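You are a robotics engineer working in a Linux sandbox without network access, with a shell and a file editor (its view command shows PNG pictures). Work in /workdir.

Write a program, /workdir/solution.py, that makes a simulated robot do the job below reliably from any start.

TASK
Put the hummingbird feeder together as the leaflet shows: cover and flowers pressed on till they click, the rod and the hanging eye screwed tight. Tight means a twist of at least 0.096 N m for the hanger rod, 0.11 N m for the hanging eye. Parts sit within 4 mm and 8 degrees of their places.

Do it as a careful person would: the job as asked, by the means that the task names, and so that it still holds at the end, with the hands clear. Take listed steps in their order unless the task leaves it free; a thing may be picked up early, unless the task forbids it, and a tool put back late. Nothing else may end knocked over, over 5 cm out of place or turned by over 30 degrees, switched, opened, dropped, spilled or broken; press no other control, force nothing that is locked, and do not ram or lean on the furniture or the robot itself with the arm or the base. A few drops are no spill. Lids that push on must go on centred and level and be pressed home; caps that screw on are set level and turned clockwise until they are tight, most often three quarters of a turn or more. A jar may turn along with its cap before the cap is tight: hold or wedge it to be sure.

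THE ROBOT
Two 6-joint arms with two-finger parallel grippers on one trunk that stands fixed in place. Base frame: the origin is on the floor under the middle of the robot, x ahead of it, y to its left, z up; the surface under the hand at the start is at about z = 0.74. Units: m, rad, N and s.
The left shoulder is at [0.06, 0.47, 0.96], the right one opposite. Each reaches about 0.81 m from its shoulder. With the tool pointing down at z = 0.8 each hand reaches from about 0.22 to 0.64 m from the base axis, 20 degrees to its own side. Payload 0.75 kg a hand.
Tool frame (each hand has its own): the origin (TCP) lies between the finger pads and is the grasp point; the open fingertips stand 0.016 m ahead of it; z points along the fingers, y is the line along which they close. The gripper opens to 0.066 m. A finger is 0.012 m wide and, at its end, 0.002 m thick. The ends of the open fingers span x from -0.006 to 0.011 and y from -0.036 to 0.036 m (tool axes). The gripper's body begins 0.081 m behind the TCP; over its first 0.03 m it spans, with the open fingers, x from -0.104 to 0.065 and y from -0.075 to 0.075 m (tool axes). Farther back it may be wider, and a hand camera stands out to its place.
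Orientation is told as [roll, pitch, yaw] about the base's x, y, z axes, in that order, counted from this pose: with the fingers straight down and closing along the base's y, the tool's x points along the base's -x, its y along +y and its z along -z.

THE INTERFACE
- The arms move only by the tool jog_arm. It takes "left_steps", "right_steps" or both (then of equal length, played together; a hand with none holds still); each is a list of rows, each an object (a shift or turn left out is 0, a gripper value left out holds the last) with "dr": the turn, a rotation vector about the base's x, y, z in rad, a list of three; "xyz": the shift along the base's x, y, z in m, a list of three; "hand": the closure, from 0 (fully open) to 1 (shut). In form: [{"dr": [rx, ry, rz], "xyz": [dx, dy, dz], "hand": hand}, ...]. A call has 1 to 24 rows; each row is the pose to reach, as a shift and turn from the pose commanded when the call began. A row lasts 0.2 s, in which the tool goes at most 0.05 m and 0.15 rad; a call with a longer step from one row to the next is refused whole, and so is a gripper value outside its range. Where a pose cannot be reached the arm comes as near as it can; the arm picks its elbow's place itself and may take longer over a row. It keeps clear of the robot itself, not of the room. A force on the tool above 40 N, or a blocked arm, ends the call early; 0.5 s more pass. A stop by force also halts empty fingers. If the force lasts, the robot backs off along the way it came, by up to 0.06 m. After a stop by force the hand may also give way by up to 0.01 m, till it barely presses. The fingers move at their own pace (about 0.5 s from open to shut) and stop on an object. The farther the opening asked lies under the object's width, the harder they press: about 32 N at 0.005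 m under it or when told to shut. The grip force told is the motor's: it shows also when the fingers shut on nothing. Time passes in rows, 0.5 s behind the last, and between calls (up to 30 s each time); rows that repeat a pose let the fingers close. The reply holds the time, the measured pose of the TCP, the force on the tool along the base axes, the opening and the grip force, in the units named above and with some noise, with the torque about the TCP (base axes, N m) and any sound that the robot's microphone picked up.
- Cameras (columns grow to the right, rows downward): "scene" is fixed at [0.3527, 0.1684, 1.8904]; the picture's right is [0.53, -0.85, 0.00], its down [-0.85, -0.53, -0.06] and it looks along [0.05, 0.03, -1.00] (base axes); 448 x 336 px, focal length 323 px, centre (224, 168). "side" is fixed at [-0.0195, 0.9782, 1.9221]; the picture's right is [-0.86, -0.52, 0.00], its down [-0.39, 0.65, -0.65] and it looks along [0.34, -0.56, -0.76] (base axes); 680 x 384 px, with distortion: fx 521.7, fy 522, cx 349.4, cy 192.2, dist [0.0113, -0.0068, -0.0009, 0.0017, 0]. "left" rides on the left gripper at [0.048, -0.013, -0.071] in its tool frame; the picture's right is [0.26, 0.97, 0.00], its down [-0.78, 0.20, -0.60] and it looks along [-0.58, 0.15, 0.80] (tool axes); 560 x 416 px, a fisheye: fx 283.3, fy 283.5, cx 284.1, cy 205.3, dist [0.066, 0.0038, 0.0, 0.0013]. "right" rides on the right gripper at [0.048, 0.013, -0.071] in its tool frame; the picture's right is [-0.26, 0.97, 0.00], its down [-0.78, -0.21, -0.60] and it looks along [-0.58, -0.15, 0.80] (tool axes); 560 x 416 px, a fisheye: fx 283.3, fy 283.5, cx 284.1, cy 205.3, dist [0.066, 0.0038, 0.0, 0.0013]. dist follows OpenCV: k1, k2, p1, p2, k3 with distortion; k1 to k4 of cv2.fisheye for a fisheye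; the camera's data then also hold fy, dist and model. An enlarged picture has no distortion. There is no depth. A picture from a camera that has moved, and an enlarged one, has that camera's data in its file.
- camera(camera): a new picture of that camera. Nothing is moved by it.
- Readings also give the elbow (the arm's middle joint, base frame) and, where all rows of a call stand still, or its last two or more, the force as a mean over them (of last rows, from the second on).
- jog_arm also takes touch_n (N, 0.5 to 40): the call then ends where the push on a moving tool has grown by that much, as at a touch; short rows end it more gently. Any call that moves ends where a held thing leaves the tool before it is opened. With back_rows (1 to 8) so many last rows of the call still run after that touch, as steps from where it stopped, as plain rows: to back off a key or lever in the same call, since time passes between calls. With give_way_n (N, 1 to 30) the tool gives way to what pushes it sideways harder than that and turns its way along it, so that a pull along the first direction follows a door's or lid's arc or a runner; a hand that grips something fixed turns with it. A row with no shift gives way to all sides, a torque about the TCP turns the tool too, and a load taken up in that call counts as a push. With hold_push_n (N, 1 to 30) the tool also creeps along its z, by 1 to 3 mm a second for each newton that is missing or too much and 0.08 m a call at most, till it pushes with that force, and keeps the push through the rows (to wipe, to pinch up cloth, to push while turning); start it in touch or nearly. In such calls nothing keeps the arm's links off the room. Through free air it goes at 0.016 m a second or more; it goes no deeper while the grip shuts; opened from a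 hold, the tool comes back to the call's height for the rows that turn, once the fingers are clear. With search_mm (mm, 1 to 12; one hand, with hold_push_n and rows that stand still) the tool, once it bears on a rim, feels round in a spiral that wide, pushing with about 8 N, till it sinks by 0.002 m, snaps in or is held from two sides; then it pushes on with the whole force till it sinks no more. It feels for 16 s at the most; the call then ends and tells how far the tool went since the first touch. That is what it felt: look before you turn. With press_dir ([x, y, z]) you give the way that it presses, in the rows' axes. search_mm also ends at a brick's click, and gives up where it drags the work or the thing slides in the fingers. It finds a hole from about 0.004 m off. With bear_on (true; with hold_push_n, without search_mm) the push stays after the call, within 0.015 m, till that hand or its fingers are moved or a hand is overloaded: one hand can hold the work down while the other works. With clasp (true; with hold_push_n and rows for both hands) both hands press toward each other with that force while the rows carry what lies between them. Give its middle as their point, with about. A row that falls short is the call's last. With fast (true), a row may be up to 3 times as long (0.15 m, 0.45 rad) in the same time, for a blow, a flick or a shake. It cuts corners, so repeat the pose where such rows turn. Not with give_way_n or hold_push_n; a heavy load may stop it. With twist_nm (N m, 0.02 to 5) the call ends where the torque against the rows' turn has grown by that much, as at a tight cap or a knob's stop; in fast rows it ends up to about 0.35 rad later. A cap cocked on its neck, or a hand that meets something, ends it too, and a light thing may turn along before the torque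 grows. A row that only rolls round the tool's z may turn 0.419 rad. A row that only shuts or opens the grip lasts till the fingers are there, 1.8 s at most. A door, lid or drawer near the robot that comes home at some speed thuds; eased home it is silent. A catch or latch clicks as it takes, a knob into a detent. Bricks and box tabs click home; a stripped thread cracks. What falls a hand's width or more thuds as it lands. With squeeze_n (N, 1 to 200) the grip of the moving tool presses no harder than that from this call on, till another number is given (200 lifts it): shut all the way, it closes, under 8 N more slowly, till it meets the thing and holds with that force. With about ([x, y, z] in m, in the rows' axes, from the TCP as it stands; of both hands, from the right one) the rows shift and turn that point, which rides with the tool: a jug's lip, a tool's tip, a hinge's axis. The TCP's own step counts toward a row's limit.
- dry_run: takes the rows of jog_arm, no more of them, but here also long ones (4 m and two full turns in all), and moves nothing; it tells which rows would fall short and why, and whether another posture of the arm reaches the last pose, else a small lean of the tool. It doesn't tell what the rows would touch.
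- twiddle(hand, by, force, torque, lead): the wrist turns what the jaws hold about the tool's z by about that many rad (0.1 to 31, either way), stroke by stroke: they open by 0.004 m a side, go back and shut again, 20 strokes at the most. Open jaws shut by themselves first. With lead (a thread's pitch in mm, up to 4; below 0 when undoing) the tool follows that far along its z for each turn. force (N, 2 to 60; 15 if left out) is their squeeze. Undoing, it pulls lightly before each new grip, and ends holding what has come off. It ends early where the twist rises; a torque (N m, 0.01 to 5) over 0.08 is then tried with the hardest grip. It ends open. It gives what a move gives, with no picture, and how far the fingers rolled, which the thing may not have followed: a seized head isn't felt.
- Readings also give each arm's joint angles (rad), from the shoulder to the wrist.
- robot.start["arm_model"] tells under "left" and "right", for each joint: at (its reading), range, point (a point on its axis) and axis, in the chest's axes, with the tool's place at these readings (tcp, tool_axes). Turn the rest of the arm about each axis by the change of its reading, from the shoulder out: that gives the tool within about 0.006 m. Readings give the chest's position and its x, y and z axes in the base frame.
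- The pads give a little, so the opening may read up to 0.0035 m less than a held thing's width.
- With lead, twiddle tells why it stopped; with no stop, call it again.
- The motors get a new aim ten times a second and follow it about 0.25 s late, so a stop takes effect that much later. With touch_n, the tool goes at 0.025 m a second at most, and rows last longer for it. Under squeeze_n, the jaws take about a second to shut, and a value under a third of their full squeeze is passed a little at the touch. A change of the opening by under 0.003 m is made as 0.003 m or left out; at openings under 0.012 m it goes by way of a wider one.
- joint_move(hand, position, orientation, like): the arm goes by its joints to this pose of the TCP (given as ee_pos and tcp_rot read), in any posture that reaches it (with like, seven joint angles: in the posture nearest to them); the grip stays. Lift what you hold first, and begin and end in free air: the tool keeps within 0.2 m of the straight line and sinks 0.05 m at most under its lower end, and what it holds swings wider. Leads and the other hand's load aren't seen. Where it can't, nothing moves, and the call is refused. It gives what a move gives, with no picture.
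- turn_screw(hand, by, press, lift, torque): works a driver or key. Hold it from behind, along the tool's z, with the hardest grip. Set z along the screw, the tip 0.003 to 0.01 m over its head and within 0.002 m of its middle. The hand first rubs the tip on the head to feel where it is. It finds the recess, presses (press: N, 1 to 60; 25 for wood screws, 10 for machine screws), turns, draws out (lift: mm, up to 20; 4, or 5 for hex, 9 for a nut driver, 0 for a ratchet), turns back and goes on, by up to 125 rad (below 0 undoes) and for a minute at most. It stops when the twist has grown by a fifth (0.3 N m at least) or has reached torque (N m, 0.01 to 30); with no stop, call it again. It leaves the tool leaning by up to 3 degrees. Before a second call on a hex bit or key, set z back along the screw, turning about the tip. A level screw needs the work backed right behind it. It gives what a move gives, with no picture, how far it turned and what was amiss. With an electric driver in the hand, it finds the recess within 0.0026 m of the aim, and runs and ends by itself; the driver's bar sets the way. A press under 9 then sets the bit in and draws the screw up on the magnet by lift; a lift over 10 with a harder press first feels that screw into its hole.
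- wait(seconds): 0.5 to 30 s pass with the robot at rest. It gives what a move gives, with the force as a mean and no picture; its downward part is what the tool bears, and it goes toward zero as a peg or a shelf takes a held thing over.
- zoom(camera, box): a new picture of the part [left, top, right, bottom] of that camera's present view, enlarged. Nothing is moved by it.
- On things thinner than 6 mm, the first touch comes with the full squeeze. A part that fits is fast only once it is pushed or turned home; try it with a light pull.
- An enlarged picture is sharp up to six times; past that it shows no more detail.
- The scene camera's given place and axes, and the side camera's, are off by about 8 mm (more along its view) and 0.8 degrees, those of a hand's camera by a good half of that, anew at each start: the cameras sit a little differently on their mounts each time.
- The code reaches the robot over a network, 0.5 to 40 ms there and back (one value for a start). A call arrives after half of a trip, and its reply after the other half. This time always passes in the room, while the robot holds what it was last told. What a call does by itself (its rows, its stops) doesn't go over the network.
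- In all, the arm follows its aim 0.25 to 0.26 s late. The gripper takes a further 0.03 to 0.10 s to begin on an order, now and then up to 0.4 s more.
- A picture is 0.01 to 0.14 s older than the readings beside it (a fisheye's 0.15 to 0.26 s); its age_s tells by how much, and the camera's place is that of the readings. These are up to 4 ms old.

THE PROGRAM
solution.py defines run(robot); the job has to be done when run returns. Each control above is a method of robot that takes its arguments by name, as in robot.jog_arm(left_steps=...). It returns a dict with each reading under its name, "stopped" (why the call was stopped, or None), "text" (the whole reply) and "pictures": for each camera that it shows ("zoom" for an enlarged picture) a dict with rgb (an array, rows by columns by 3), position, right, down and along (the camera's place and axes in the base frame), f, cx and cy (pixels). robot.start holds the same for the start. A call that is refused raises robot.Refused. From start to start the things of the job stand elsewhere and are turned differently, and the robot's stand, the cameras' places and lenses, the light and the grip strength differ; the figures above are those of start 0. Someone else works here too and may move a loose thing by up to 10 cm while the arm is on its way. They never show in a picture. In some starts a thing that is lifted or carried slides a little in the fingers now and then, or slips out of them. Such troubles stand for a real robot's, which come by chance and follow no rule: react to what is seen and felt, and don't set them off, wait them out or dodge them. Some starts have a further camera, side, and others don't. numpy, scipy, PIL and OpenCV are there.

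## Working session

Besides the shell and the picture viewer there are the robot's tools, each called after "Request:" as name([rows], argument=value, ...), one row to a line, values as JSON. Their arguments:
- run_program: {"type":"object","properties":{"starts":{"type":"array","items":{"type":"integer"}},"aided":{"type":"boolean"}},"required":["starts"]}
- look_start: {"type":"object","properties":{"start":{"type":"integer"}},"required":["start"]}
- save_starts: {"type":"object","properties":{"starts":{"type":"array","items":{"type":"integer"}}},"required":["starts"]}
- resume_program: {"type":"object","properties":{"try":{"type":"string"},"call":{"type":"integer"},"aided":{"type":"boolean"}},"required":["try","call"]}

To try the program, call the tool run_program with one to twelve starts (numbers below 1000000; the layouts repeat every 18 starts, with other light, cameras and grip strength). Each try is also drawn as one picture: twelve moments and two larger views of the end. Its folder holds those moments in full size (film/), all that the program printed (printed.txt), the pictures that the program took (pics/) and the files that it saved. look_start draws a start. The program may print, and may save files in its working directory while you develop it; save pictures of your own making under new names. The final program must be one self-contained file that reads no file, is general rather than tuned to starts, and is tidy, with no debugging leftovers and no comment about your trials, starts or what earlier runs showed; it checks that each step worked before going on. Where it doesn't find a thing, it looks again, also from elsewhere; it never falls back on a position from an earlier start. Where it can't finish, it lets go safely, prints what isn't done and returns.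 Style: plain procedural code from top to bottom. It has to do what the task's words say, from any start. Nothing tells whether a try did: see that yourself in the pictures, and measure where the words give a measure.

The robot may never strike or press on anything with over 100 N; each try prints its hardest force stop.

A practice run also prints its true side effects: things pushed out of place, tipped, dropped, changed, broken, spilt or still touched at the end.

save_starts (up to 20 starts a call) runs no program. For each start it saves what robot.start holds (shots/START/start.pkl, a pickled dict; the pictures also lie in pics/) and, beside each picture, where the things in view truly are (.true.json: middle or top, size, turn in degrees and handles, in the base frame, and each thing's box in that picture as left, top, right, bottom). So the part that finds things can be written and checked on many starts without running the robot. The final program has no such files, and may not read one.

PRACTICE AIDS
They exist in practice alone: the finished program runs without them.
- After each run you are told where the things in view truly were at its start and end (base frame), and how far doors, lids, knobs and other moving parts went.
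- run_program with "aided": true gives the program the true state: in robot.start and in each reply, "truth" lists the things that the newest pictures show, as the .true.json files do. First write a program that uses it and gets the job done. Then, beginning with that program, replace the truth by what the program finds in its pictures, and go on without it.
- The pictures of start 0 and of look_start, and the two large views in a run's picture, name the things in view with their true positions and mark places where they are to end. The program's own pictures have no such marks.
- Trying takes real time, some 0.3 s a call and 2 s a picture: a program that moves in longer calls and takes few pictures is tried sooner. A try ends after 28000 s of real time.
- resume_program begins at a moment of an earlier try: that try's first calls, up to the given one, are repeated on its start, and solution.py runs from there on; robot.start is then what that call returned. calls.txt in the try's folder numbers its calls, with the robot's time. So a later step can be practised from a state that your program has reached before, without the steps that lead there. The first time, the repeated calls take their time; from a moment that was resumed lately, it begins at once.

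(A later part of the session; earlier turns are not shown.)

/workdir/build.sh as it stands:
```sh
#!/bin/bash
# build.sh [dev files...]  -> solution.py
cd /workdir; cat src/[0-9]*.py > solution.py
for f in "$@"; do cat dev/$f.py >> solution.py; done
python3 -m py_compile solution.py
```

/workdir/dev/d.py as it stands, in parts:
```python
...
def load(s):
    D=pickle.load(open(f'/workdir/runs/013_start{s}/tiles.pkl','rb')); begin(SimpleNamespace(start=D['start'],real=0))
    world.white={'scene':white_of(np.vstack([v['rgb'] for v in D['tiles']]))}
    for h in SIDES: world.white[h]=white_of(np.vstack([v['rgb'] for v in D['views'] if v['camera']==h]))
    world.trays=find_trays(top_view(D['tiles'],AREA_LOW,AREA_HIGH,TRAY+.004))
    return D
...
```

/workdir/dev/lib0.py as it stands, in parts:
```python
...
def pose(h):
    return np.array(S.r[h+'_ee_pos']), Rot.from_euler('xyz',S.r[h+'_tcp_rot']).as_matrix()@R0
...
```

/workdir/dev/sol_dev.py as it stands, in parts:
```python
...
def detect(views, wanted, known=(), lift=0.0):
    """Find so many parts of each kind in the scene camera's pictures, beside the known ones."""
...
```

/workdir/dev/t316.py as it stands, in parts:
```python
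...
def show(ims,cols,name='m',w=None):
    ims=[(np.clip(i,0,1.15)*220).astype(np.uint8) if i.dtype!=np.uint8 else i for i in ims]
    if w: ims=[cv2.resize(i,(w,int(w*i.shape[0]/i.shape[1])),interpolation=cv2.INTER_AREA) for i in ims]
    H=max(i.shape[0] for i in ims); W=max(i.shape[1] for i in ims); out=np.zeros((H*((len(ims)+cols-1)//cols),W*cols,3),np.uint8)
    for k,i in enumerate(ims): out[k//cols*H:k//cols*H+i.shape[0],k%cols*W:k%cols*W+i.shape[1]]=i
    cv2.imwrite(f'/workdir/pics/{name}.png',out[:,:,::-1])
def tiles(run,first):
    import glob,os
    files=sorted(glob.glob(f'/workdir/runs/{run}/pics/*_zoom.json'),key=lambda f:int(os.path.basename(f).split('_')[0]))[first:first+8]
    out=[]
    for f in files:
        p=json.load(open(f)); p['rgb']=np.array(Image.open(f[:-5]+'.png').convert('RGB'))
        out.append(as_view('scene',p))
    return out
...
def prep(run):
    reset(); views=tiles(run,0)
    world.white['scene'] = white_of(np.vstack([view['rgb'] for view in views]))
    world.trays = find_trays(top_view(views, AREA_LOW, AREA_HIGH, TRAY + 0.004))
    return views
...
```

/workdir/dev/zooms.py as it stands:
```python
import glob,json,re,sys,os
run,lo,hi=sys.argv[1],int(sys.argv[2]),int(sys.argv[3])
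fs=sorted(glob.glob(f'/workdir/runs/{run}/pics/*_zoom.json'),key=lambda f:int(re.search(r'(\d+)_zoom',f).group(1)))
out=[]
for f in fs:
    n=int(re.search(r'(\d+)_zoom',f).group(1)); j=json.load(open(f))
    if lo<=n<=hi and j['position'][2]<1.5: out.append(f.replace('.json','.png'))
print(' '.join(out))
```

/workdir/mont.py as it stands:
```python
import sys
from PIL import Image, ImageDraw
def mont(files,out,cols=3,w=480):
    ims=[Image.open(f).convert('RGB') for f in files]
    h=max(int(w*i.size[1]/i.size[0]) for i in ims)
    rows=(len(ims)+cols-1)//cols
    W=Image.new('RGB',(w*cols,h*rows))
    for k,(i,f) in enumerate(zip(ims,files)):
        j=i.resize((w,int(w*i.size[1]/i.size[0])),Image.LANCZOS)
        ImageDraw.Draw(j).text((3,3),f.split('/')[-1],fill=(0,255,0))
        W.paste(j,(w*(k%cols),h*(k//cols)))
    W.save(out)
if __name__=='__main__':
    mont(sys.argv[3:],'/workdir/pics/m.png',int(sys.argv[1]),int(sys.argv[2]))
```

Request:
run_program(starts=[316,1069,1056])

```text
start 316: the program ran to its end; ended at 1541 s after 1021 calls; force stops 0; side effects: none; picture: runs/066_start316/film.png
truly, at the start (base frame, m): nectar bowl middle [0.538, 0.151, 0.757], turned -97.0 degrees; perch ring middle [0.483, 0.457, 0.751], turned -86.0 degrees; ant moat middle [0.668, -0.224, 0.756], turned -7.0 degrees; feeder cover middle [0.593, -0.1, 0.757], turned -82.0 degrees; feeding flower middle [0.4, -0.072, 0.754], turned -82.0 degrees; feeding flower middle [0.408, -0.134, 0.754], turned -82.0 degrees; feeding flower middle [0.417, -0.195, 0.754], turned -82.0 degrees; feeding flower middle [0.448, 0.038, 0.75], turned 118.0 degrees; feeding flower middle [0.452, -0.073, 0.754], turned -113.0 degrees; hanger rod middle [0.65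, 0.489, 0.753], turned -176.0 degrees; hanging eye middle [0.483, -0.249, 0.765], turned -82.0 degrees; cream parts tray middle [0.53, -0.15, 0.747], turned -82.0 degrees
truly, at the end (base frame, m): nectar bowl middle [0.439, 0.159, 0.757], turned -143.0 degrees; perch ring middle [0.438, 0.159, 0.759], turned -169.0 degrees; ant moat middle [0.439, 0.16, 0.88], turned -58.0 degrees; feeder cover middle [0.439, 0.159, 0.781], turned -51.0 degrees; feeding flower middle [0.483, 0.162, 0.781], turned -60.0 degrees; feeding flower middle [0.45, 0.202, 0.781], turned 24.0 degrees; feeding flower middle [0.402, 0.183, 0.781], turned 33.0 degrees; feeding flower middle [0.405, 0.131, 0.781], turned 92.0 degrees; feeding flower middle [0.455, 0.118, 0.781], turned 81.0 degrees; hanger rod middle [0.439, 0.159, 0.832], turned 179.0 degrees; hanging eye middle [0.439, 0.159, 0.913], turned 77.0 degrees
truly, parts that move: trash can lid turns from 0 (shut) to 94 (open) degrees: -0 at the start, -0 to -0 on the way, -0 at the end
Trying to press the flowers in: the flower is not as it was

start 1069: the program ran to its end; ended at 1531 s after 968 calls; force stops 0; side effects: none; picture: runs/066_start1069/film.png
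truly, at the start (base frame, m): nectar bowl middle [0.527, 0.176, 0.757], turned 28.0 degrees; perch ring middle [0.447, 0.478, 0.751], turned -98.0 degrees; ant moat middle [0.548, -0.207, 0.756], turned -96.0 degrees; feeder cover middle [0.555, -0.071, 0.757], turned -23.0 degrees; feeding flower middle [0.367, -0.045, 0.754], turned -86.0 degrees; feeding flower middle [0.371, -0.107, 0.754], turned -86.0 degrees; feeding flower middle [0.374, -0.169, 0.754], turned -86.0 degrees; feeding flower middle [0.417, -0.158, 0.754], turned 6.0 degrees; feeding flower middle [0.401, 0.02, 0.75], turned 8.0 degrees; hanger rod middle [0.616, 0.477, 0.753], turned 172.0 degrees; hanging eye middle [0.436, -0.228, 0.765], turned -86.0 degrees; cream parts tray middle [0.49, -0.133, 0.747], turned -86.0 degrees
truly, at the end (base frame, m): nectar bowl middle [0.38, 0.096, 0.757], turned -10.0 degrees; perch ring middle [0.379, 0.097, 0.759], turned 137.0 degrees; ant moat middle [0.38, 0.096, 0.88], turned 5.0 degrees; feeder cover middle [0.38, 0.096, 0.781], turned -19.0 degrees; feeding flower middle [0.365, 0.055, 0.781], turned -127.0 degrees; feeding flower middle [0.415, 0.07, 0.781], turned -77.0 degrees; feeding flower middle [0.415, 0.122, 0.781], turned -30.0 degrees; feeding flower middle [0.366, 0.138, 0.781], turned 138.0 degrees; feeding flower middle [0.336, 0.097, 0.781], turned 76.0 degrees; hanger rod middle [0.38, 0.096, 0.832], turned 176.0 degrees; hanging eye middle [0.38, 0.096, 0.913], turned 34.0 degrees
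Trying to press the flowers in: the flower is not as it was

start 1056: the program ran to its end; ended at 1663 s after 1024 calls; force stops 0; side effects: none; picture: runs/066_start1056/film.png
truly, at the start (base frame, m): nectar bowl middle [0.529, 0.118, 0.757], turned -18.0 degrees; perch ring middle [0.476, 0.403, 0.751], turned -92.0 degrees; ant moat middle [0.619, -0.279, 0.756], turned 166.0 degrees; feeder cover middle [0.593, -0.148, 0.757], turned -89.0 degrees; feeding flower middle [0.404, -0.097, 0.754], turned -89.0 degrees; feeding flower middle [0.405, -0.159, 0.754], turned -89.0 degrees; feeding flower middle [0.406, -0.221, 0.754], turned -89.0 degrees; feeding flower middle [0.565, -0.015, 0.75], turned -103.0 degrees; feeding flower middle [0.452, -0.01, 0.75], turned -44.0 degrees; hanger rod middle [0.645, 0.419, 0.753], turned 179.0 degrees; hanging eye middle [0.465, -0.282, 0.765], turned -89.0 degrees; cream parts tray middle [0.524, -0.189, 0.747], turned -89.0 degrees
truly, at the end (base frame, m): nectar bowl middle [0.432, 0.103, 0.757], turned -51.0 degrees; perch ring middle [0.431, 0.103, 0.759], turned -145.0 degrees; ant moat middle [0.432, 0.102, 0.88], turned 163.0 degrees; feeder cover middle [0.432, 0.103, 0.781], turned -133.0 degrees; feeding flower middle [0.451, 0.143, 0.781], turned 143.0 degrees; feeding flower middle [0.476, 0.097, 0.781], turned 97.0 degrees; feeding flower middle [0.4, 0.133, 0.781], turned -61.0 degrees; feeding flower middle [0.393, 0.082, 0.781], turned 144.0 degrees; feeding flower middle [0.44, 0.06, 0.781], turned -50.0 degrees; hanger rod middle [0.432, 0.103, 0.832], turned -159.0 degrees; hanging eye middle [0.432, 0.103, 0.913], turned 78.0 degrees
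Trying to press the cover on: the cover is not as it was
```

```bash
cd /workdir && python3 final.py && cp solution.py old/final_067.py && cp -r src old/src_d5 && grep -E "bowl|SITE|STEP|feeder shift" runs/066_start316/log.txt | cut -c1-170 | head -30; for s in 1069 1056; do echo == $s; grep -E "bowl" runs/066_start$s/log.txt | grep -v TABLE | cut -c1-150 | head -16; done; grep -h "STROKE True" runs/066_*/log.txt; python3 mont.py 4 390 $(for s in 060_start312 060_start313 060_start314 060_start315 060_start317 066_start316 066_start1069 066_start1056; do python3 dev/zooms.py $s 0 9999 | tr ' ' '\n' | tail -1; done)
```

```text
undefined set()
attributes never read []
2081 lines
[106] STEP bowl
[134] best_pose bowl [np.float64(0.87), np.float64(0.87), np.float64(0.86), np.float64(0.86), np.float64(0.86), np.float64(0.86)] [541.9  146.23 756.25] 1
[144] SITE [0.45 0.15] 0.7323769589494197
[144] TAKE bowl left 10 [541.9  146.23 756.25] upright
[149] locate bowl 0.97 0.97 [-0.07  0.12  0.09] [ -1.05   0.03 -11.01] v0149_4
[161] locate bowl 0.91 0.91 [ 0.3   0.37 -0.05] [ 0.14 -0.07 -0.31] v0161_5
[168] locate bowl 0.94 0.94 [-0.49  0.1  -0.  ] [-0.11 -0.1   0.42] v0168_6
[168] STEP ring
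[185] locate bowl 0.98 0.98 [ 1.   -0.29  0.05] [ 0.07  0.07 -0.  ] v0185_7
[185] feeder shift [0. 0. 0.]
[189] locate bowl 0.98 0.98 [-0.08 -0.04 -0.11] [ 0.09  0.01 -0.  ] v0189_8
[208] locate bowl 0.8 0.8 [-0.6   0.54 -0.13] [-0.04  0.03  0.03] v0208_11
[213] locate bowl 0.8 0.8 [-0.08 -0.31 -0.2 ] [-0.06  0.02  0.01] v0213_13
[221] locate bowl 0.46 0.46 [-1.05  1.26 -0.04] [-0.01  0.01 -0.02] v0221_15
[233] STEP cover
[244] feeder shift [-1.14  1.63  0.  ]
[249] locate bowl 1.0 1.0 [-0.86  1.01  0.08] [0.09 0.08 0.  ] v0249_19
[282] STEP flower
[295] feeder shift [0.95 1.52 0.  ]
[325] STEP flower
[338] feeder shift [ 1.1  -1.39  0.  ]
[422] STEP flower
[435] feeder shift [ 0.95 -0.04  0.  ]
[466] STEP flower
[479] feeder shift [ 2.52 -0.36  0.  ]
[524] feeder shift [ 2.55 -0.33  0.  ]
[551] STEP flower
[563] feeder shift [ 2.04 -0.99  0.  ]
[617] STEP rod
[630] feeder shift [ 1.79 -1.06  0.  ]
== 1069
[13] detect bowl [np.float64(1.0), np.float64(0.07), np.float64(0.0)]
[101] detect bowl [np.float64(1.0), np.float64(0.13), np.float64(0.01)]
[101] STEP bowl
[110] detect bowl [np.float64(1.0), np.float64(0.14), np.float64(0.01)]
[135] TAKE bowl left 0.0 [520.21 171.95 757.02] upright
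[143] locate bowl 0.88 0.88 [-0.54  0.5  -0.  ] [-0.    0.05  0.08] v0143_4
[156] locate bowl 0.89 0.89 [ 0.12 -0.46 -0.82] [-0.29 -0.48  0.51] v0156_5
[163] locate bowl 0.89 0.89 [ 0.84 -0.47 -0.  ] [-0.06 -0.03 -0.02] v0163_6
[175] detect bowl [np.float64(0.96), np.float64(0.13), np.float64(0.07)]
[180] locate bowl 0.83 0.83 [-0.19  0.13 -0.53] [-0.01  0.02  0.  ] v0180_7
[198] locate bowl 0.75 0.75 [ 0.22  0.18 -0.15] [-0.05  0.01  0.06] v0198_10
[203] locate bowl 0.76 0.76 [ 0.11 -0.32 -0.13] [-0.05 -0.02 -0.04] v0203_12
[211] locate bowl 0.59 0.59 [ 0.53 -0.32 -0.04] [-0.02  0.   -0.24] v0211_14
[239] locate bowl 0.99 0.99 [ 0.71  0.03 -0.46] [-0.   -0.01  0.  ] v0239_18
== 1056
[13] detect bowl [np.float64(0.95), np.float64(0.04), np.float64(0.1)]
[109] detect bowl [np.float64(0.94), np.float64(0.12), np.float64(0.13)]
[109] STEP bowl
[118] detect bowl [np.float64(0.95), np.float64(0.13), np.float64(0.12)]
[118] TAKE bowl left 10 [523.03 117.82 757.02] upright
[123] locate bowl 0.94 0.94 [-0.14  0.28 -0.  ] [-0.01 -0.03  0.11] v0123_1
[135] locate bowl 0.96 0.96 [ 0.21 -0.25 -0.55] [-0.26 -0.24 -0.1 ] v0135_2
[142] locate bowl 0.94 0.94 [ 0.57 -0.76  0.  ] [-0.09 -0.01 -0.13] v0142_3
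[154] detect bowl [np.float64(1.0), np.float64(0.12), np.float64(0.09)]
[159] locate bowl 1.0 1.0 [-0.66  0.68 -0.11] [-0.04 -0.01 -0.  ] v0159_4
[177] locate bowl 0.83 0.83 [ 0.9  -0.12 -0.14] [-0.05  0.02  0.07] v0177_7
[182] locate bowl 0.76 0.76 [ 0.21 -0.18 -0.15] [-0.02  0.    0.07] v0182_9
[190] locate bowl 0.33 0.33 [-0.13  0.08 -0.04] [0.   0.01 0.09] v0190_11
[218] locate bowl 1.0 1.0 [-1.08  0.79  0.09] [-0.05 -0.04  0.  ] v0218_15
[244] locate bowl 1.0 1.0 [-0.07  0.11  0.19] [-0.05  0.01  0.  ] v0244_17
[752] STROKE True 0.06510995720585531
[1016] STROKE True -0.032965944135216654
[718] STROKE True 0.024817729887425782
[960] STROKE True -0.13449032542183859
[761] STROKE True 0.09001056948143366
[1013] STROKE True -0.02848703411894351
```

View /workdir/pics/m.png

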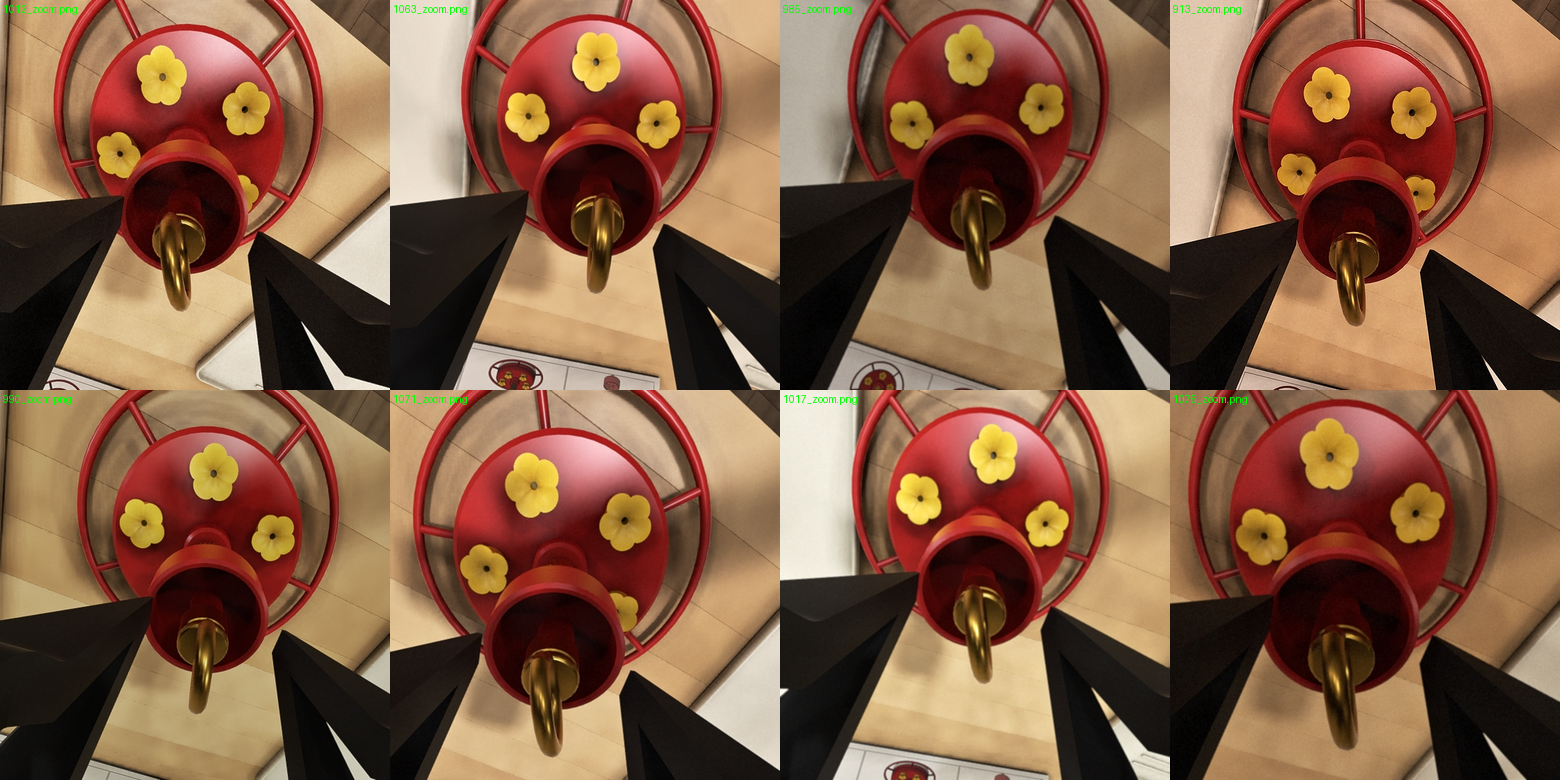

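```bash
cd /workdir && cmp solution.py old/final_067.py && grep -cE "note\(|# dev|pickle|open\(|truth" solution.py; diff old/final_058.py solution.py | grep -c '^[<>]'
```

```text
0
59
```

Request:
run_program(starts=[2000,2001,2002,2003,2004,2005])

```text
start 2000: the program ran to its end; ended at 1435 s after 919 calls; force stops 0; side effects: none; picture: runs/067_start2000/film.png
truly, at the start (base frame, m): nectar bowl middle [0.563, 0.173, 0.757], turned 16.0 degrees; perch ring middle [0.437, 0.47, 0.751], turned -91.0 degrees; ant moat middle [0.572, -0.296, 0.752], turned -68.0 degrees; feeder cover middle [0.537, -0.099, 0.757], turned 88.0 degrees; feeding flower middle [0.364, -0.03, 0.754], turned -90.0 degrees; feeding flower middle [0.364, -0.092, 0.754], turned -90.0 degrees; feeding flower middle [0.364, -0.154, 0.754], turned -90.0 degrees; feeding flower middle [0.638, 0.03, 0.75], turned -70.0 degrees; feeding flower middle [0.487, 0.038, 0.75], turned 134.0 degrees; hanger rod middle [0.606, 0.488, 0.753], turned 179.0 degrees; hanging eye middle [0.422, -0.217, 0.765], turned -90.0 degrees; cream parts tray middle [0.482, -0.125, 0.747], turned -90.0 degrees
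truly, at the end (base frame, m): nectar bowl middle [0.385, 0.117, 0.757], turned -33.0 degrees; perch ring middle [0.383, 0.117, 0.759], turned 136.0 degrees; ant moat middle [0.385, 0.117, 0.88], turned 1.0 degrees; feeder cover middle [0.385, 0.117, 0.781], turned 102.0 degrees; feeding flower middle [0.355, 0.084, 0.781], turned -127.0 degrees; feeding flower middle [0.389, 0.16, 0.781], turned 53.0 degrees; feeding flower middle [0.344, 0.135, 0.781], turned 54.0 degrees; feeding flower middle [0.428, 0.126, 0.781], turned -18.0 degrees; feeding flower middle [0.407, 0.078, 0.781], turned 102.0 degrees; hanger rod middle [0.385, 0.117, 0.832], turned 173.0 degrees; hanging eye middle [0.385, 0.117, 0.913], turned 68.0 degrees
truly, parts that move: trash can lid turns from 0 (shut) to 94 (open) degrees: -0 at the start, -0 to -0 on the way, -0 at the end

start 2001: the program ran to its end; ended at 1483 s after 948 calls; force stops 0; side effects: none; picture: runs/067_start2001/film.png
truly, at the start (base frame, m): nectar bowl middle [0.455, 0.247, 0.757], turned -6.0 degrees; perch ring middle [0.432, 0.519, 0.751], turned -85.0 degrees; ant moat middle [0.588, -0.133, 0.756], turned 172.0 degrees; feeder cover middle [0.548, 0.003, 0.757], turned -43.0 degrees; feeding flower middle [0.347, 0.002, 0.754], turned -82.0 degrees; feeding flower middle [0.355, -0.059, 0.754], turned -82.0 degrees; feeding flower middle [0.363, -0.121, 0.754], turned -82.0 degrees; feeding flower middle [0.404, 0.039, 0.754], turned -38.0 degrees; feeding flower middle [0.407, -0.02, 0.754], turned 30.0 degrees; hanger rod middle [0.598, 0.554, 0.753], turned -175.0 degrees; hanging eye middle [0.429, -0.175, 0.765], turned -82.0 degrees; cream parts tray middle [0.477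, -0.076, 0.747], turned -82.0 degrees
truly, at the end (base frame, m): nectar bowl middle [0.391, 0.163, 0.757], turned -28.0 degrees; perch ring middle [0.391, 0.161, 0.759], turned -99.0 degrees; ant moat middle [0.391, 0.163, 0.88], turned -177.0 degrees; feeder cover middle [0.391, 0.163, 0.781], turned 155.0 degrees; feeding flower middle [0.435, 0.157, 0.781], turned -61.0 degrees; feeding flower middle [0.359, 0.193, 0.781], turned 143.0 degrees; feeding flower middle [0.41, 0.202, 0.781], turned 96.0 degrees; feeding flower middle [0.399, 0.119, 0.781], turned -26.0 degrees; feeding flower middle [0.353, 0.141, 0.781], turned -1.0 degrees; hanger rod middle [0.391, 0.163, 0.832], turned 176.0 degrees; hanging eye middle [0.391, 0.163, 0.913], turned 99.0 degrees; cream parts tray middle [0.474, 0.534, 0.747], turned -85.0 degrees
Trying to press the cover on: the left arm was stopped: stopped in row 8 (left hand): the held thing left the tool; the commanded pose is now the measured one

start 2002: the program ran to its end; ended at 1374 s after 907 calls; force stops 0; side effects: none; picture: runs/067_start2002/film.png
truly, at the start (base frame, m): nectar bowl middle [0.495, 0.288, 0.757], turned 81.0 degrees; perch ring middle [0.462, 0.536, 0.751], turned -89.0 degrees; ant moat middle [0.592, -0.116, 0.756], turned 17.0 degrees; feeder cover middle [0.538, 0.022, 0.757], turned 134.0 degrees; feeding flower middle [0.34, 0.036, 0.754], turned -87.0 degrees; feeding flower middle [0.343, -0.026, 0.754], turned -87.0 degrees; feeding flower middle [0.347, -0.088, 0.754], turned -87.0 degrees; feeding flower middle [0.403, 0.046, 0.754], turned 49.0 degrees; feeding flower middle [0.395, 0.131, 0.75], turned 94.0 degrees; hanger rod middle [0.631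, 0.559, 0.753], turned -179.0 degrees; hanging eye middle [0.409, -0.147, 0.765], turned -87.0 degrees; cream parts tray middle [0.463, -0.052, 0.747], turned -87.0 degrees
truly, at the end (base frame, m): nectar bowl middle [0.385, 0.18, 0.757], turned 62.0 degrees; perch ring middle [0.384, 0.18, 0.759], turned -142.0 degrees; ant moat middle [0.385, 0.18, 0.88], turned 32.0 degrees; feeder cover middle [0.385, 0.18, 0.781], turned -69.0 degrees; feeding flower middle [0.387, 0.136, 0.781], turned -94.0 degrees; feeding flower middle [0.343, 0.164, 0.781], turned -165.0 degrees; feeding flower middle [0.357, 0.214, 0.781], turned 75.0 degrees; feeding flower middle [0.427, 0.168, 0.781], turned 64.0 degrees; feeding flower middle [0.409, 0.216, 0.781], turned 122.0 degrees; hanger rod middle [0.385, 0.18, 0.832], turned -176.0 degrees; hanging eye middle [0.385, 0.18, 0.913], turned 98.0 degrees; cream parts tray middle [0.502, 0.548, 0.747], turned -89.0 degrees
truly, parts that move: trash can lid turns from 0 (shut) to 94 (open) degrees: -0 at the start, -0 to -0 on the way, -0 at the end
Trying to stand the bowl in a free place: the left arm was stopped: stopped in row 5 (left hand): the held thing left the tool; the commanded pose is now the measured one
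Trying to stand the bowl in a free place: the left arm was stopped: stopped in row 6 (left hand): the held thing left the tool; the commanded pose is now the measured one

start 2003: the program ran to its end; ended at 1602 s after 976 calls; force stops 0; side effects: none; picture: runs/067_start2003/film.png
truly, at the start (base frame, m): nectar bowl middle [0.498, 0.11, 0.757], turned -9.0 degrees; perch ring middle [0.452, 0.404, 0.751], turned -91.0 degrees; ant moat middle [0.573, -0.273, 0.756], turned 77.0 degrees; feeder cover middle [0.554, -0.158, 0.757], turned -90.0 degrees; feeding flower middle [0.365, -0.104, 0.754], turned -90.0 degrees; feeding flower middle [0.366, -0.166, 0.754], turned -90.0 degrees; feeding flower middle [0.366, -0.228, 0.754], turned -90.0 degrees; feeding flower middle [0.392, -0.023, 0.75], turned -85.0 degrees; feeding flower middle [0.427, -0.121, 0.754], turned -70.0 degrees; hanger rod middle [0.621, 0.421, 0.753], turned 179.0 degrees; hanging eye middle [0.424, -0.291, 0.765], turned -90.0 degrees; cream parts tray middle [0.484, -0.198, 0.747], turned -90.0 degrees
truly, at the end (base frame, m): nectar bowl middle [0.366, 0.095, 0.757], turned -33.0 degrees; perch ring middle [0.364, 0.095, 0.759], turned -149.0 degrees; ant moat middle [0.365, 0.096, 0.88], turned -157.0 degrees; feeder cover middle [0.366, 0.095, 0.781], turned -64.0 degrees; feeding flower middle [0.326, 0.076, 0.781], turned 69.0 degrees; feeding flower middle [0.409, 0.088, 0.781], turned -158.0 degrees; feeding flower middle [0.386, 0.134, 0.781], turned -65.0 degrees; feeding flower middle [0.372, 0.052, 0.781], turned -171.0 degrees; feeding flower middle [0.335, 0.127, 0.781], turned 82.0 degrees; hanger rod middle [0.366, 0.095, 0.832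], turned -169.0 degrees; hanging eye middle [0.366, 0.095, 0.913], turned -106.0 degrees
Trying to press the flowers in: the flower is not as it was

start 2004: the program ran to its end; ended at 1481 s after 942 calls; force stops 0; side effects: none; picture: runs/067_start2004/film.png
truly, at the start (base frame, m): nectar bowl middle [0.492, 0.148, 0.757], turned -17.0 degrees; perch ring middle [0.484, 0.414, 0.751], turned -97.0 degrees; ant moat middle [0.637, -0.236, 0.756], turned -46.0 degrees; feeder cover middle [0.593, -0.105, 0.757], turned 109.0 degrees; feeding flower middle [0.407, -0.05, 0.754], turned -85.0 degrees; feeding flower middle [0.413, -0.111, 0.754], turned -85.0 degrees; feeding flower middle [0.419, -0.173, 0.754], turned -85.0 degrees; feeding flower middle [0.61, 0.056, 0.75], turned 160.0 degrees; feeding flower middle [0.533, 0.026, 0.75], turned 64.0 degrees; hanger rod middle [0.653, 0.414, 0.753], turned 173.0 degrees; hanging eye middle [0.483, -0.23, 0.765], turned -85.0 degrees; cream parts tray middle [0.534, -0.133, 0.747], turned -85.0 degrees
truly, at the end (base frame, m): nectar bowl middle [0.422, 0.141, 0.757], turned -26.0 degrees; perch ring middle [0.422, 0.141, 0.759], turned -136.0 degrees; ant moat middle [0.422, 0.142, 0.88], turned -11.0 degrees; feeder cover middle [0.422, 0.141, 0.781], turned 170.0 degrees; feeding flower middle [0.466, 0.147, 0.781], turned -57.0 degrees; feeding flower middle [0.43, 0.184, 0.781], turned -59.0 degrees; feeding flower middle [0.383, 0.162, 0.781], turned 38.0 degrees; feeding flower middle [0.39, 0.11, 0.781], turned 73.0 degrees; feeding flower middle [0.441, 0.101, 0.781], turned 56.0 degrees; hanger rod middle [0.422, 0.141, 0.832], turned -154.0 degrees; hanging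 eye middle [0.422, 0.141, 0.913], turned 85.0 degrees

start 2005: the program ran to its end; ended at 1465 s after 939 calls; force stops 0; side effects: none; picture: runs/067_start2005/film.png
truly, at the start (base frame, m): nectar bowl middle [0.527, 0.176, 0.757], turned 28.0 degrees; perch ring middle [0.447, 0.478, 0.751], turned -98.0 degrees; ant moat middle [0.548, -0.207, 0.756], turned -96.0 degrees; feeder cover middle [0.555, -0.071, 0.757], turned -23.0 degrees; feeding flower middle [0.367, -0.045, 0.754], turned -86.0 degrees; feeding flower middle [0.371, -0.107, 0.754], turned -86.0 degrees; feeding flower middle [0.374, -0.169, 0.754], turned -86.0 degrees; feeding flower middle [0.417, -0.158, 0.754], turned 6.0 degrees; feeding flower middle [0.401, 0.02, 0.75], turned 8.0 degrees; hanger rod middle [0.616, 0.477, 0.753], turned 172.0 degrees; hanging eye middle [0.436, -0.228, 0.765], turned -86.0 degrees; cream parts tray middle [0.49, -0.133, 0.747], turned -86.0 degrees
truly, at the end (base frame, m): nectar bowl middle [0.379, 0.101, 0.757], turned 5.0 degrees; perch ring middle [0.378, 0.101, 0.759], turned 151.0 degrees; ant moat middle [0.379, 0.102, 0.88], turned 9.0 degrees; feeder cover middle [0.379, 0.101, 0.781], turned -4.0 degrees; feeding flower middle [0.376, 0.057, 0.781], turned -113.0 degrees; feeding flower middle [0.336, 0.09, 0.781], turned 69.0 degrees; feeding flower middle [0.408, 0.134, 0.781], turned -88.0 degrees; feeding flower middle [0.356, 0.138, 0.781], turned -65.0 degrees; feeding flower middle [0.42, 0.084, 0.781], turned -113.0 degrees; hanger rod middle [0.379, 0.101, 0.832], turned -161.0 degrees; hanging eye middle [0.379, 0.101, 0.913], turned 65.0 degrees
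```

```bash
cd /workdir && python3 mont.py 3 420 $(for s in 2000 2001 2002 2003 2004 2005; do python3 dev/zooms.py 067_start$s 0 9999 | tr ' ' '\n' | tail -1; done)
```

```text
(no output)
```

View /workdir/pics/m.png

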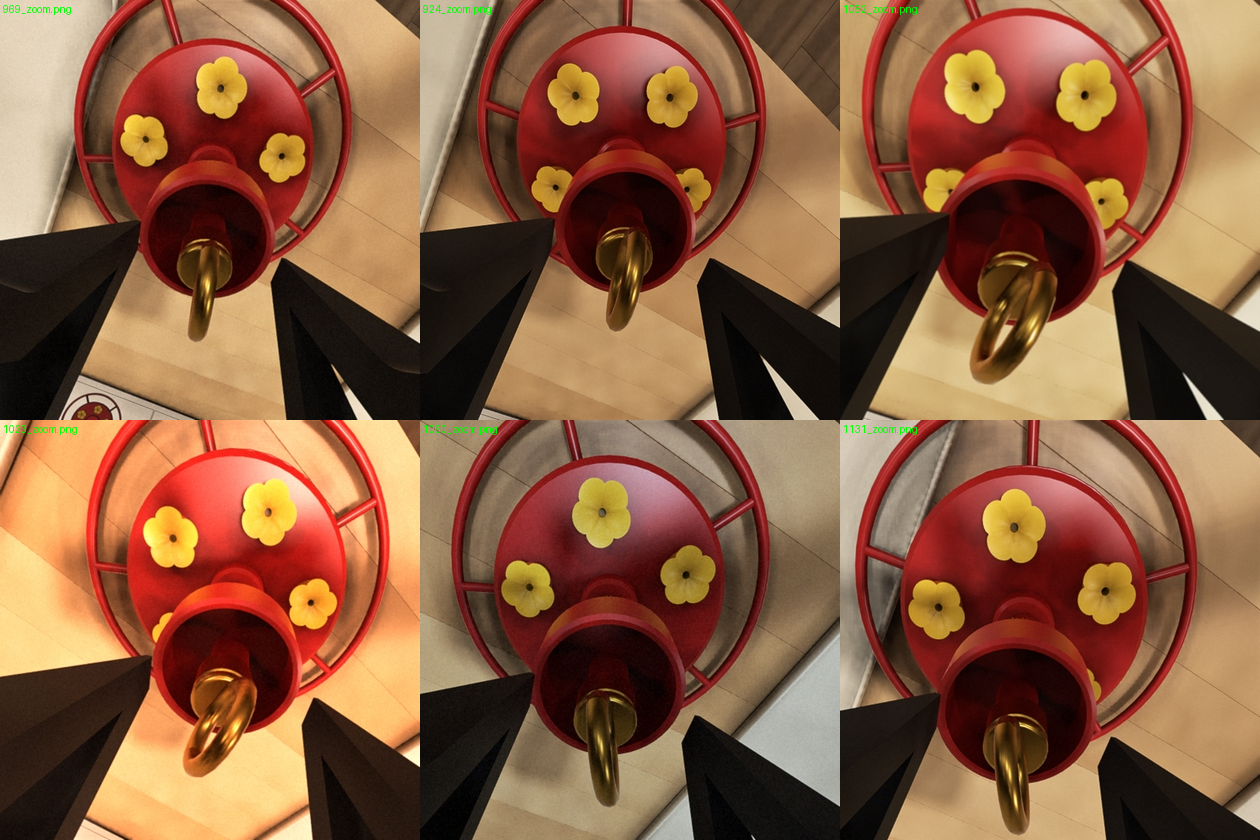

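Request:
run_program(starts=[2006,2007,2008,2009,2010,2011])

```text
start 2006: the program ran to its end; ended at 1440 s after 920 calls; force stops 0; side effects: none; picture: runs/068_start2006/film.png
truly, at the start (base frame, m): nectar bowl middle [0.598, 0.234, 0.757], turned -148.0 degrees; perch ring middle [0.494, 0.528, 0.751], turned -84.0 degrees; ant moat middle [0.635, -0.188, 0.756], turned 136.0 degrees; feeder cover middle [0.613, -0.055, 0.757], turned -93.0 degrees; feeding flower middle [0.428, 0.011, 0.754], turned -93.0 degrees; feeding flower middle [0.425, -0.051, 0.754], turned -93.0 degrees; feeding flower middle [0.422, -0.113, 0.754], turned -93.0 degrees; feeding flower middle [0.478, -0.107, 0.754], turned 60.0 degrees; feeding flower middle [0.575, 0.096, 0.75], turned -114.0 degrees; hanger rod middle [0.66, 0.566, 0.753], turned -174.0 degrees; hanging eye middle [0.476, -0.179, 0.765], turned -93.0 degrees; cream parts tray middle [0.541, -0.091, 0.747], turned -93.0 degrees
truly, at the end (base frame, m): nectar bowl middle [0.442, 0.144, 0.757], turned -175.0 degrees; perch ring middle [0.442, 0.143, 0.759], turned -154.0 degrees; ant moat middle [0.442, 0.144, 0.88], turned 144.0 degrees; feeder cover middle [0.442, 0.144, 0.781], turned -69.0 degrees; feeding flower middle [0.444, 0.1, 0.781], turned -106.0 degrees; feeding flower middle [0.415, 0.178, 0.781], turned 110.0 degrees; feeding flower middle [0.401, 0.128, 0.781], turned 64.0 degrees; feeding flower middle [0.466, 0.181, 0.781], turned 100.0 degrees; feeding flower middle [0.485, 0.132, 0.781], turned -114.0 degrees; hanger rod middle [0.442, 0.144, 0.832], turned -159.0 degrees; hanging eye middle [0.442, 0.144, 0.913], turned 88.0 degrees

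start 2007: the program ran to its end; ended at 1371 s after 881 calls; force stops 0; side effects: none; picture: runs/068_start2007/film.png
truly, at the start (base frame, m): nectar bowl middle [0.528, 0.239, 0.757], turned 134.0 degrees; perch ring middle [0.426, 0.532, 0.751], turned -87.0 degrees; ant moat middle [0.538, -0.246, 0.752], turned 16.0 degrees; feeder cover middle [0.569, -0.017, 0.757], turned -95.0 degrees; feeding flower middle [0.364, 0.02, 0.754], turned -90.0 degrees; feeding flower middle [0.364, -0.042, 0.754], turned -90.0 degrees; feeding flower middle [0.364, -0.104, 0.754], turned -90.0 degrees; feeding flower middle [0.507, 0.109, 0.75], turned -22.0 degrees; feeding flower middle [0.435, -0.017, 0.754], turned 143.0 degrees; hanger rod middle [0.594, 0.561, 0.753], turned -177.0 degrees; hanging eye middle [0.422, -0.167, 0.765], turned -90.0 degrees; cream parts tray middle [0.482, -0.075, 0.747], turned -90.0 degrees
truly, at the end (base frame, m): nectar bowl middle [0.364, 0.168, 0.757], turned 126.0 degrees; perch ring middle [0.365, 0.168, 0.759], turned -122.0 degrees; ant moat middle [0.365, 0.169, 0.88], turned 74.0 degrees; feeder cover middle [0.364, 0.168, 0.781], turned 23.0 degrees; feeding flower middle [0.331, 0.139, 0.781], turned -145.0 degrees; feeding flower middle [0.327, 0.191, 0.781], turned -98.0 degrees; feeding flower middle [0.374, 0.211, 0.781], turned 48.0 degrees; feeding flower middle [0.382, 0.128, 0.781], turned -61.0 degrees; feeding flower middle [0.408, 0.172, 0.781], turned 155.0 degrees; hanger rod middle [0.364, 0.168, 0.832], turned 156.0 degrees; hanging eye middle [0.364, 0.168, 0.913], turned 63.0 degrees; cream parts tray middle [0.466, 0.545, 0.747], turned -87.0 degrees
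Trying to stand the bowl in a free place: the bowl is not as it was

start 2008: the program ran to its end; ended at 1559 s after 1003 calls; force stops 0; side effects: none; picture: runs/068_start2008/film.png
truly, at the start (base frame, m): nectar bowl middle [0.538, 0.151, 0.757], turned -97.0 degrees; perch ring middle [0.483, 0.457, 0.751], turned -86.0 degrees; ant moat middle [0.668, -0.224, 0.756], turned -7.0 degrees; feeder cover middle [0.593, -0.1, 0.757], turned -82.0 degrees; feeding flower middle [0.4, -0.072, 0.754], turned -82.0 degrees; feeding flower middle [0.408, -0.134, 0.754], turned -82.0 degrees; feeding flower middle [0.417, -0.195, 0.754], turned -82.0 degrees; feeding flower middle [0.448, 0.038, 0.75], turned 118.0 degrees; feeding flower middle [0.452, -0.073, 0.754], turned -113.0 degrees; hanger rod middle [0.65, 0.489, 0.753], turned -176.0 degrees; hanging eye middle [0.483, -0.249, 0.765], turned -82.0 degrees; cream parts tray middle [0.53, -0.15, 0.747], turned -82.0 degrees
truly, at the end (base frame, m): nectar bowl middle [0.441, 0.127, 0.757], turned -134.0 degrees; perch ring middle [0.44, 0.127, 0.759], turned -162.0 degrees; ant moat middle [0.44, 0.127, 0.88], turned 41.0 degrees; feeder cover middle [0.441, 0.127, 0.781], turned -42.0 degrees; feeding flower middle [0.484, 0.136, 0.781], turned -41.0 degrees; feeding flower middle [0.445, 0.17, 0.781], turned -174.0 degrees; feeding flower middle [0.4, 0.145, 0.781], turned 42.0 degrees; feeding flower middle [0.463, 0.089, 0.781], turned 102.0 degrees; feeding flower middle [0.411, 0.094, 0.781], turned 114.0 degrees; hanger rod middle [0.441, 0.127, 0.832], turned -168.0 degrees; hanging eye middle [0.441, 0.127, 0.913], turned 72.0 degrees
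Trying to press the flowers in: the flower is not as it was

start 2009: the program ran to its end; ended at 1535 s after 973 calls; force stops 0; side effects: none; picture: runs/068_start2009/film.png
truly, at the start (base frame, m): nectar bowl middle [0.506, 0.201, 0.757], turned 60.0 degrees; perch ring middle [0.503, 0.465, 0.751], turned -91.0 degrees; ant moat middle [0.601, -0.245, 0.756], turned -92.0 degrees; feeder cover middle [0.601, -0.086, 0.757], turned 109.0 degrees; feeding flower middle [0.419, -0.052, 0.754], turned -92.0 degrees; feeding flower middle [0.417, -0.114, 0.754], turned -92.0 degrees; feeding flower middle [0.415, -0.176, 0.754], turned -92.0 degrees; feeding flower middle [0.502, 0.029, 0.75], turned 100.0 degrees; feeding flower middle [0.478, -0.147, 0.754], turned -92.0 degrees; hanger rod middle [0.672, 0.482, 0.753], turned 179.0 degrees; hanging eye middle [0.471, -0.241, 0.765], turned -92.0 degrees; cream parts tray middle [0.534, -0.151, 0.747], turned -92.0 degrees
truly, at the end (base frame, m): nectar bowl middle [0.441, 0.128, 0.757], turned 38.0 degrees; perch ring middle [0.439, 0.127, 0.759], turned -147.0 degrees; ant moat middle [0.44, 0.128, 0.88], turned -101.0 degrees; feeder cover middle [0.441, 0.128, 0.781], turned 142.0 degrees; feeding flower middle [0.439, 0.084, 0.781], turned -123.0 degrees; feeding flower middle [0.416, 0.164, 0.781], turned 151.0 degrees; feeding flower middle [0.399, 0.116, 0.781], turned 142.0 degrees; feeding flower middle [0.482, 0.113, 0.781], turned 106.0 degrees; feeding flower middle [0.468, 0.163, 0.781], turned -61.0 degrees; hanger rod middle [0.441, 0.128, 0.832], turned -167.0 degrees; hanging eye middle [0.441, 0.128, 0.913], turned -106.0 degrees
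Trying to put the ring on: the ring is not as it was

start 2010: the program ran to its end; ended at 1614 s after 1010 calls; force stops 0; side effects: none; picture: runs/068_start2010/film.png
truly, at the start (base frame, m): nectar bowl middle [0.529, 0.118, 0.757], turned -18.0 degrees; perch ring middle [0.476, 0.403, 0.751], turned -92.0 degrees; ant moat middle [0.619, -0.279, 0.756], turned 166.0 degrees; feeder cover middle [0.593, -0.148, 0.757], turned -89.0 degrees; feeding flower middle [0.404, -0.097, 0.754], turned -89.0 degrees; feeding flower middle [0.405, -0.159, 0.754], turned -89.0 degrees; feeding flower middle [0.406, -0.221, 0.754], turned -89.0 degrees; feeding flower middle [0.565, -0.015, 0.75], turned -103.0 degrees; feeding flower middle [0.452, -0.01, 0.75], turned -44.0 degrees; hanger rod middle [0.645, 0.419, 0.753], turned 178.0 degrees; hanging eye middle [0.465, -0.283, 0.765], turned -89.0 degrees; cream parts tray middle [0.523, -0.19, 0.747], turned -89.0 degrees
truly, at the end (base frame, m): nectar bowl middle [0.447, 0.129, 0.757], turned -38.0 degrees; perch ring middle [0.446, 0.13, 0.759], turned -155.0 degrees; ant moat middle [0.447, 0.13, 0.88], turned 170.0 degrees; feeder cover middle [0.447, 0.129, 0.781], turned -129.0 degrees; feeding flower middle [0.41, 0.105, 0.781], turned 40.0 degrees; feeding flower middle [0.463, 0.17, 0.781], turned 100.0 degrees; feeding flower middle [0.413, 0.157, 0.781], turned -57.0 degrees; feeding flower middle [0.491, 0.127, 0.781], turned -152.0 degrees; feeding flower middle [0.459, 0.087, 0.781], turned -106.0 degrees; hanger rod middle [0.447, 0.129, 0.832], turned -150.0 degrees; hanging eye middle [0.447, 0.129, 0.913], turned 81.0 degrees
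Trying to stand the bowl in a free place: the bowl is not as it was

start 2011: the program ran to its end; ended at 1645 s after 1081 calls; force stops 0; side effects: none; picture: runs/068_start2011/film.png
truly, at the start (base frame, m): nectar bowl middle [0.576, 0.229, 0.757], turned -44.0 degrees; perch ring middle [0.512, 0.482, 0.751], turned -91.0 degrees; ant moat middle [0.594, -0.154, 0.756], turned 74.0 degrees; feeder cover middle [0.602, -0.035, 0.757], turned -90.0 degrees; feeding flower middle [0.414, 0.02, 0.754], turned -90.0 degrees; feeding flower middle [0.414, -0.042, 0.754], turned -90.0 degrees; feeding flower middle [0.414, -0.104, 0.754], turned -90.0 degrees; feeding flower middle [0.494, 0.016, 0.754], turned 106.0 degrees; feeding flower middle [0.476, -0.073, 0.754], turned -90.0 degrees; hanger rod middle [0.681, 0.5, 0.753], turned 179.0 degrees; hanging eye middle [0.472, -0.167, 0.765], turned -90.0 degrees; cream parts tray middle [0.532, -0.075, 0.747], turned -90.0 degrees
truly, at the end (base frame, m): nectar bowl middle [0.442, 0.134, 0.757], turned -85.0 degrees; perch ring middle [0.44, 0.134, 0.759], turned -178.0 degrees; ant moat middle [0.442, 0.133, 0.88], turned 68.0 degrees; feeder cover middle [0.442, 0.134, 0.781], turned -134.0 degrees; feeding flower middle [0.449, 0.09, 0.781], turned -111.0 degrees; feeding flower middle [0.403, 0.113, 0.781], turned -147.0 degrees; feeding flower middle [0.41, 0.164, 0.781], turned -171.0 degrees; feeding flower middle [0.485, 0.127, 0.781], turned 131.0 degrees; feeding flower middle [0.461, 0.173, 0.781], turned -15.0 degrees; hanger rod middle [0.442, 0.134, 0.832], turned 170.0 degrees; hanging eye middle [0.442, 0.134, 0.913], turned 80.0 degrees
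Trying to screw the eye on: the right arm was stopped: stopped in row 4 (right hand): the held thing left the tool; the commanded pose is now the measured one
Trying to screw the eye on: the eye is not as it was
Trying to screw the eye on: the left hand cannot bring the eye to its place
```

```bash
cd /workdir && cmp solution.py old/final_067.py && echo "solution = tested build" && python3 mont.py 3 420 $(for s in 2006 2007 2008 2009 2010 2011; do python3 dev/zooms.py 068_start$s 0 9999 | tr ' ' '\n' | tail -1; done) && cp pics/m.png pics/ends068.png && ./build.sh && cp solution.py dev/sol_dev.py; cp old/final_067.py solution.py; cat > dev/t322.py <<'EOF'
from t316 import *
import glob,os
S.note=lambda *a,**k: None
ims=[]
for run in ('068_start2007','068_start2010'):
    files=sorted(glob.glob(f'/workdir/runs/{run}/pics/*_zoom.json'),key=lambda f:int(os.path.basename(f).split('_')[0]))
    pos=[json.load(open(f))['position'] for f in files]; scene=[p==pos[0] for p in pos]
    prep(run); k=0; n=0
    while n<6:
        if scene[k]:
            b=detect(tiles(run,k),dict(bowl=1)); print(run,os.path.basename(files[k]),'scene: bowl at',(1000*b[0].pose[:2,3]).round() if b else None); k+=8; n+=1
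        else:
            if n in(3,4) and scene[k-1]: ims.append(np.array(Image.open(files[k][:-5]+'.png').convert('RGB')))
            k+=1
show(ims,4,w=380)
EOF
cd dev && python3 t322.py; cmp ../solution.py ../old/final_067.py && echo restored
```

```text
solution = tested build
068_start2007 008_zoom.json scene: bowl at [525. 241.]
068_start2007 123_zoom.json scene: bowl at [526. 241.]
068_start2007 132_zoom.json scene: bowl at [526. 241.]
068_start2007 151_zoom.json scene: bowl at [607. 207.]
068_start2007 188_zoom.json scene: bowl at [377. 153.]
068_start2007 250_zoom.json scene: bowl at [379. 150.]
068_start2010 008_zoom.json scene: bowl at [546. 135.]
068_start2010 125_zoom.json scene: bowl at [546. 135.]
068_start2010 134_zoom.json scene: bowl at [546. 135.]
068_start2010 154_zoom.json scene: bowl at [495. 105.]
068_start2010 195_zoom.json scene: bowl at [455. 144.]
068_start2010 258_zoom.json scene: bowl at [456. 144.]
restored
```

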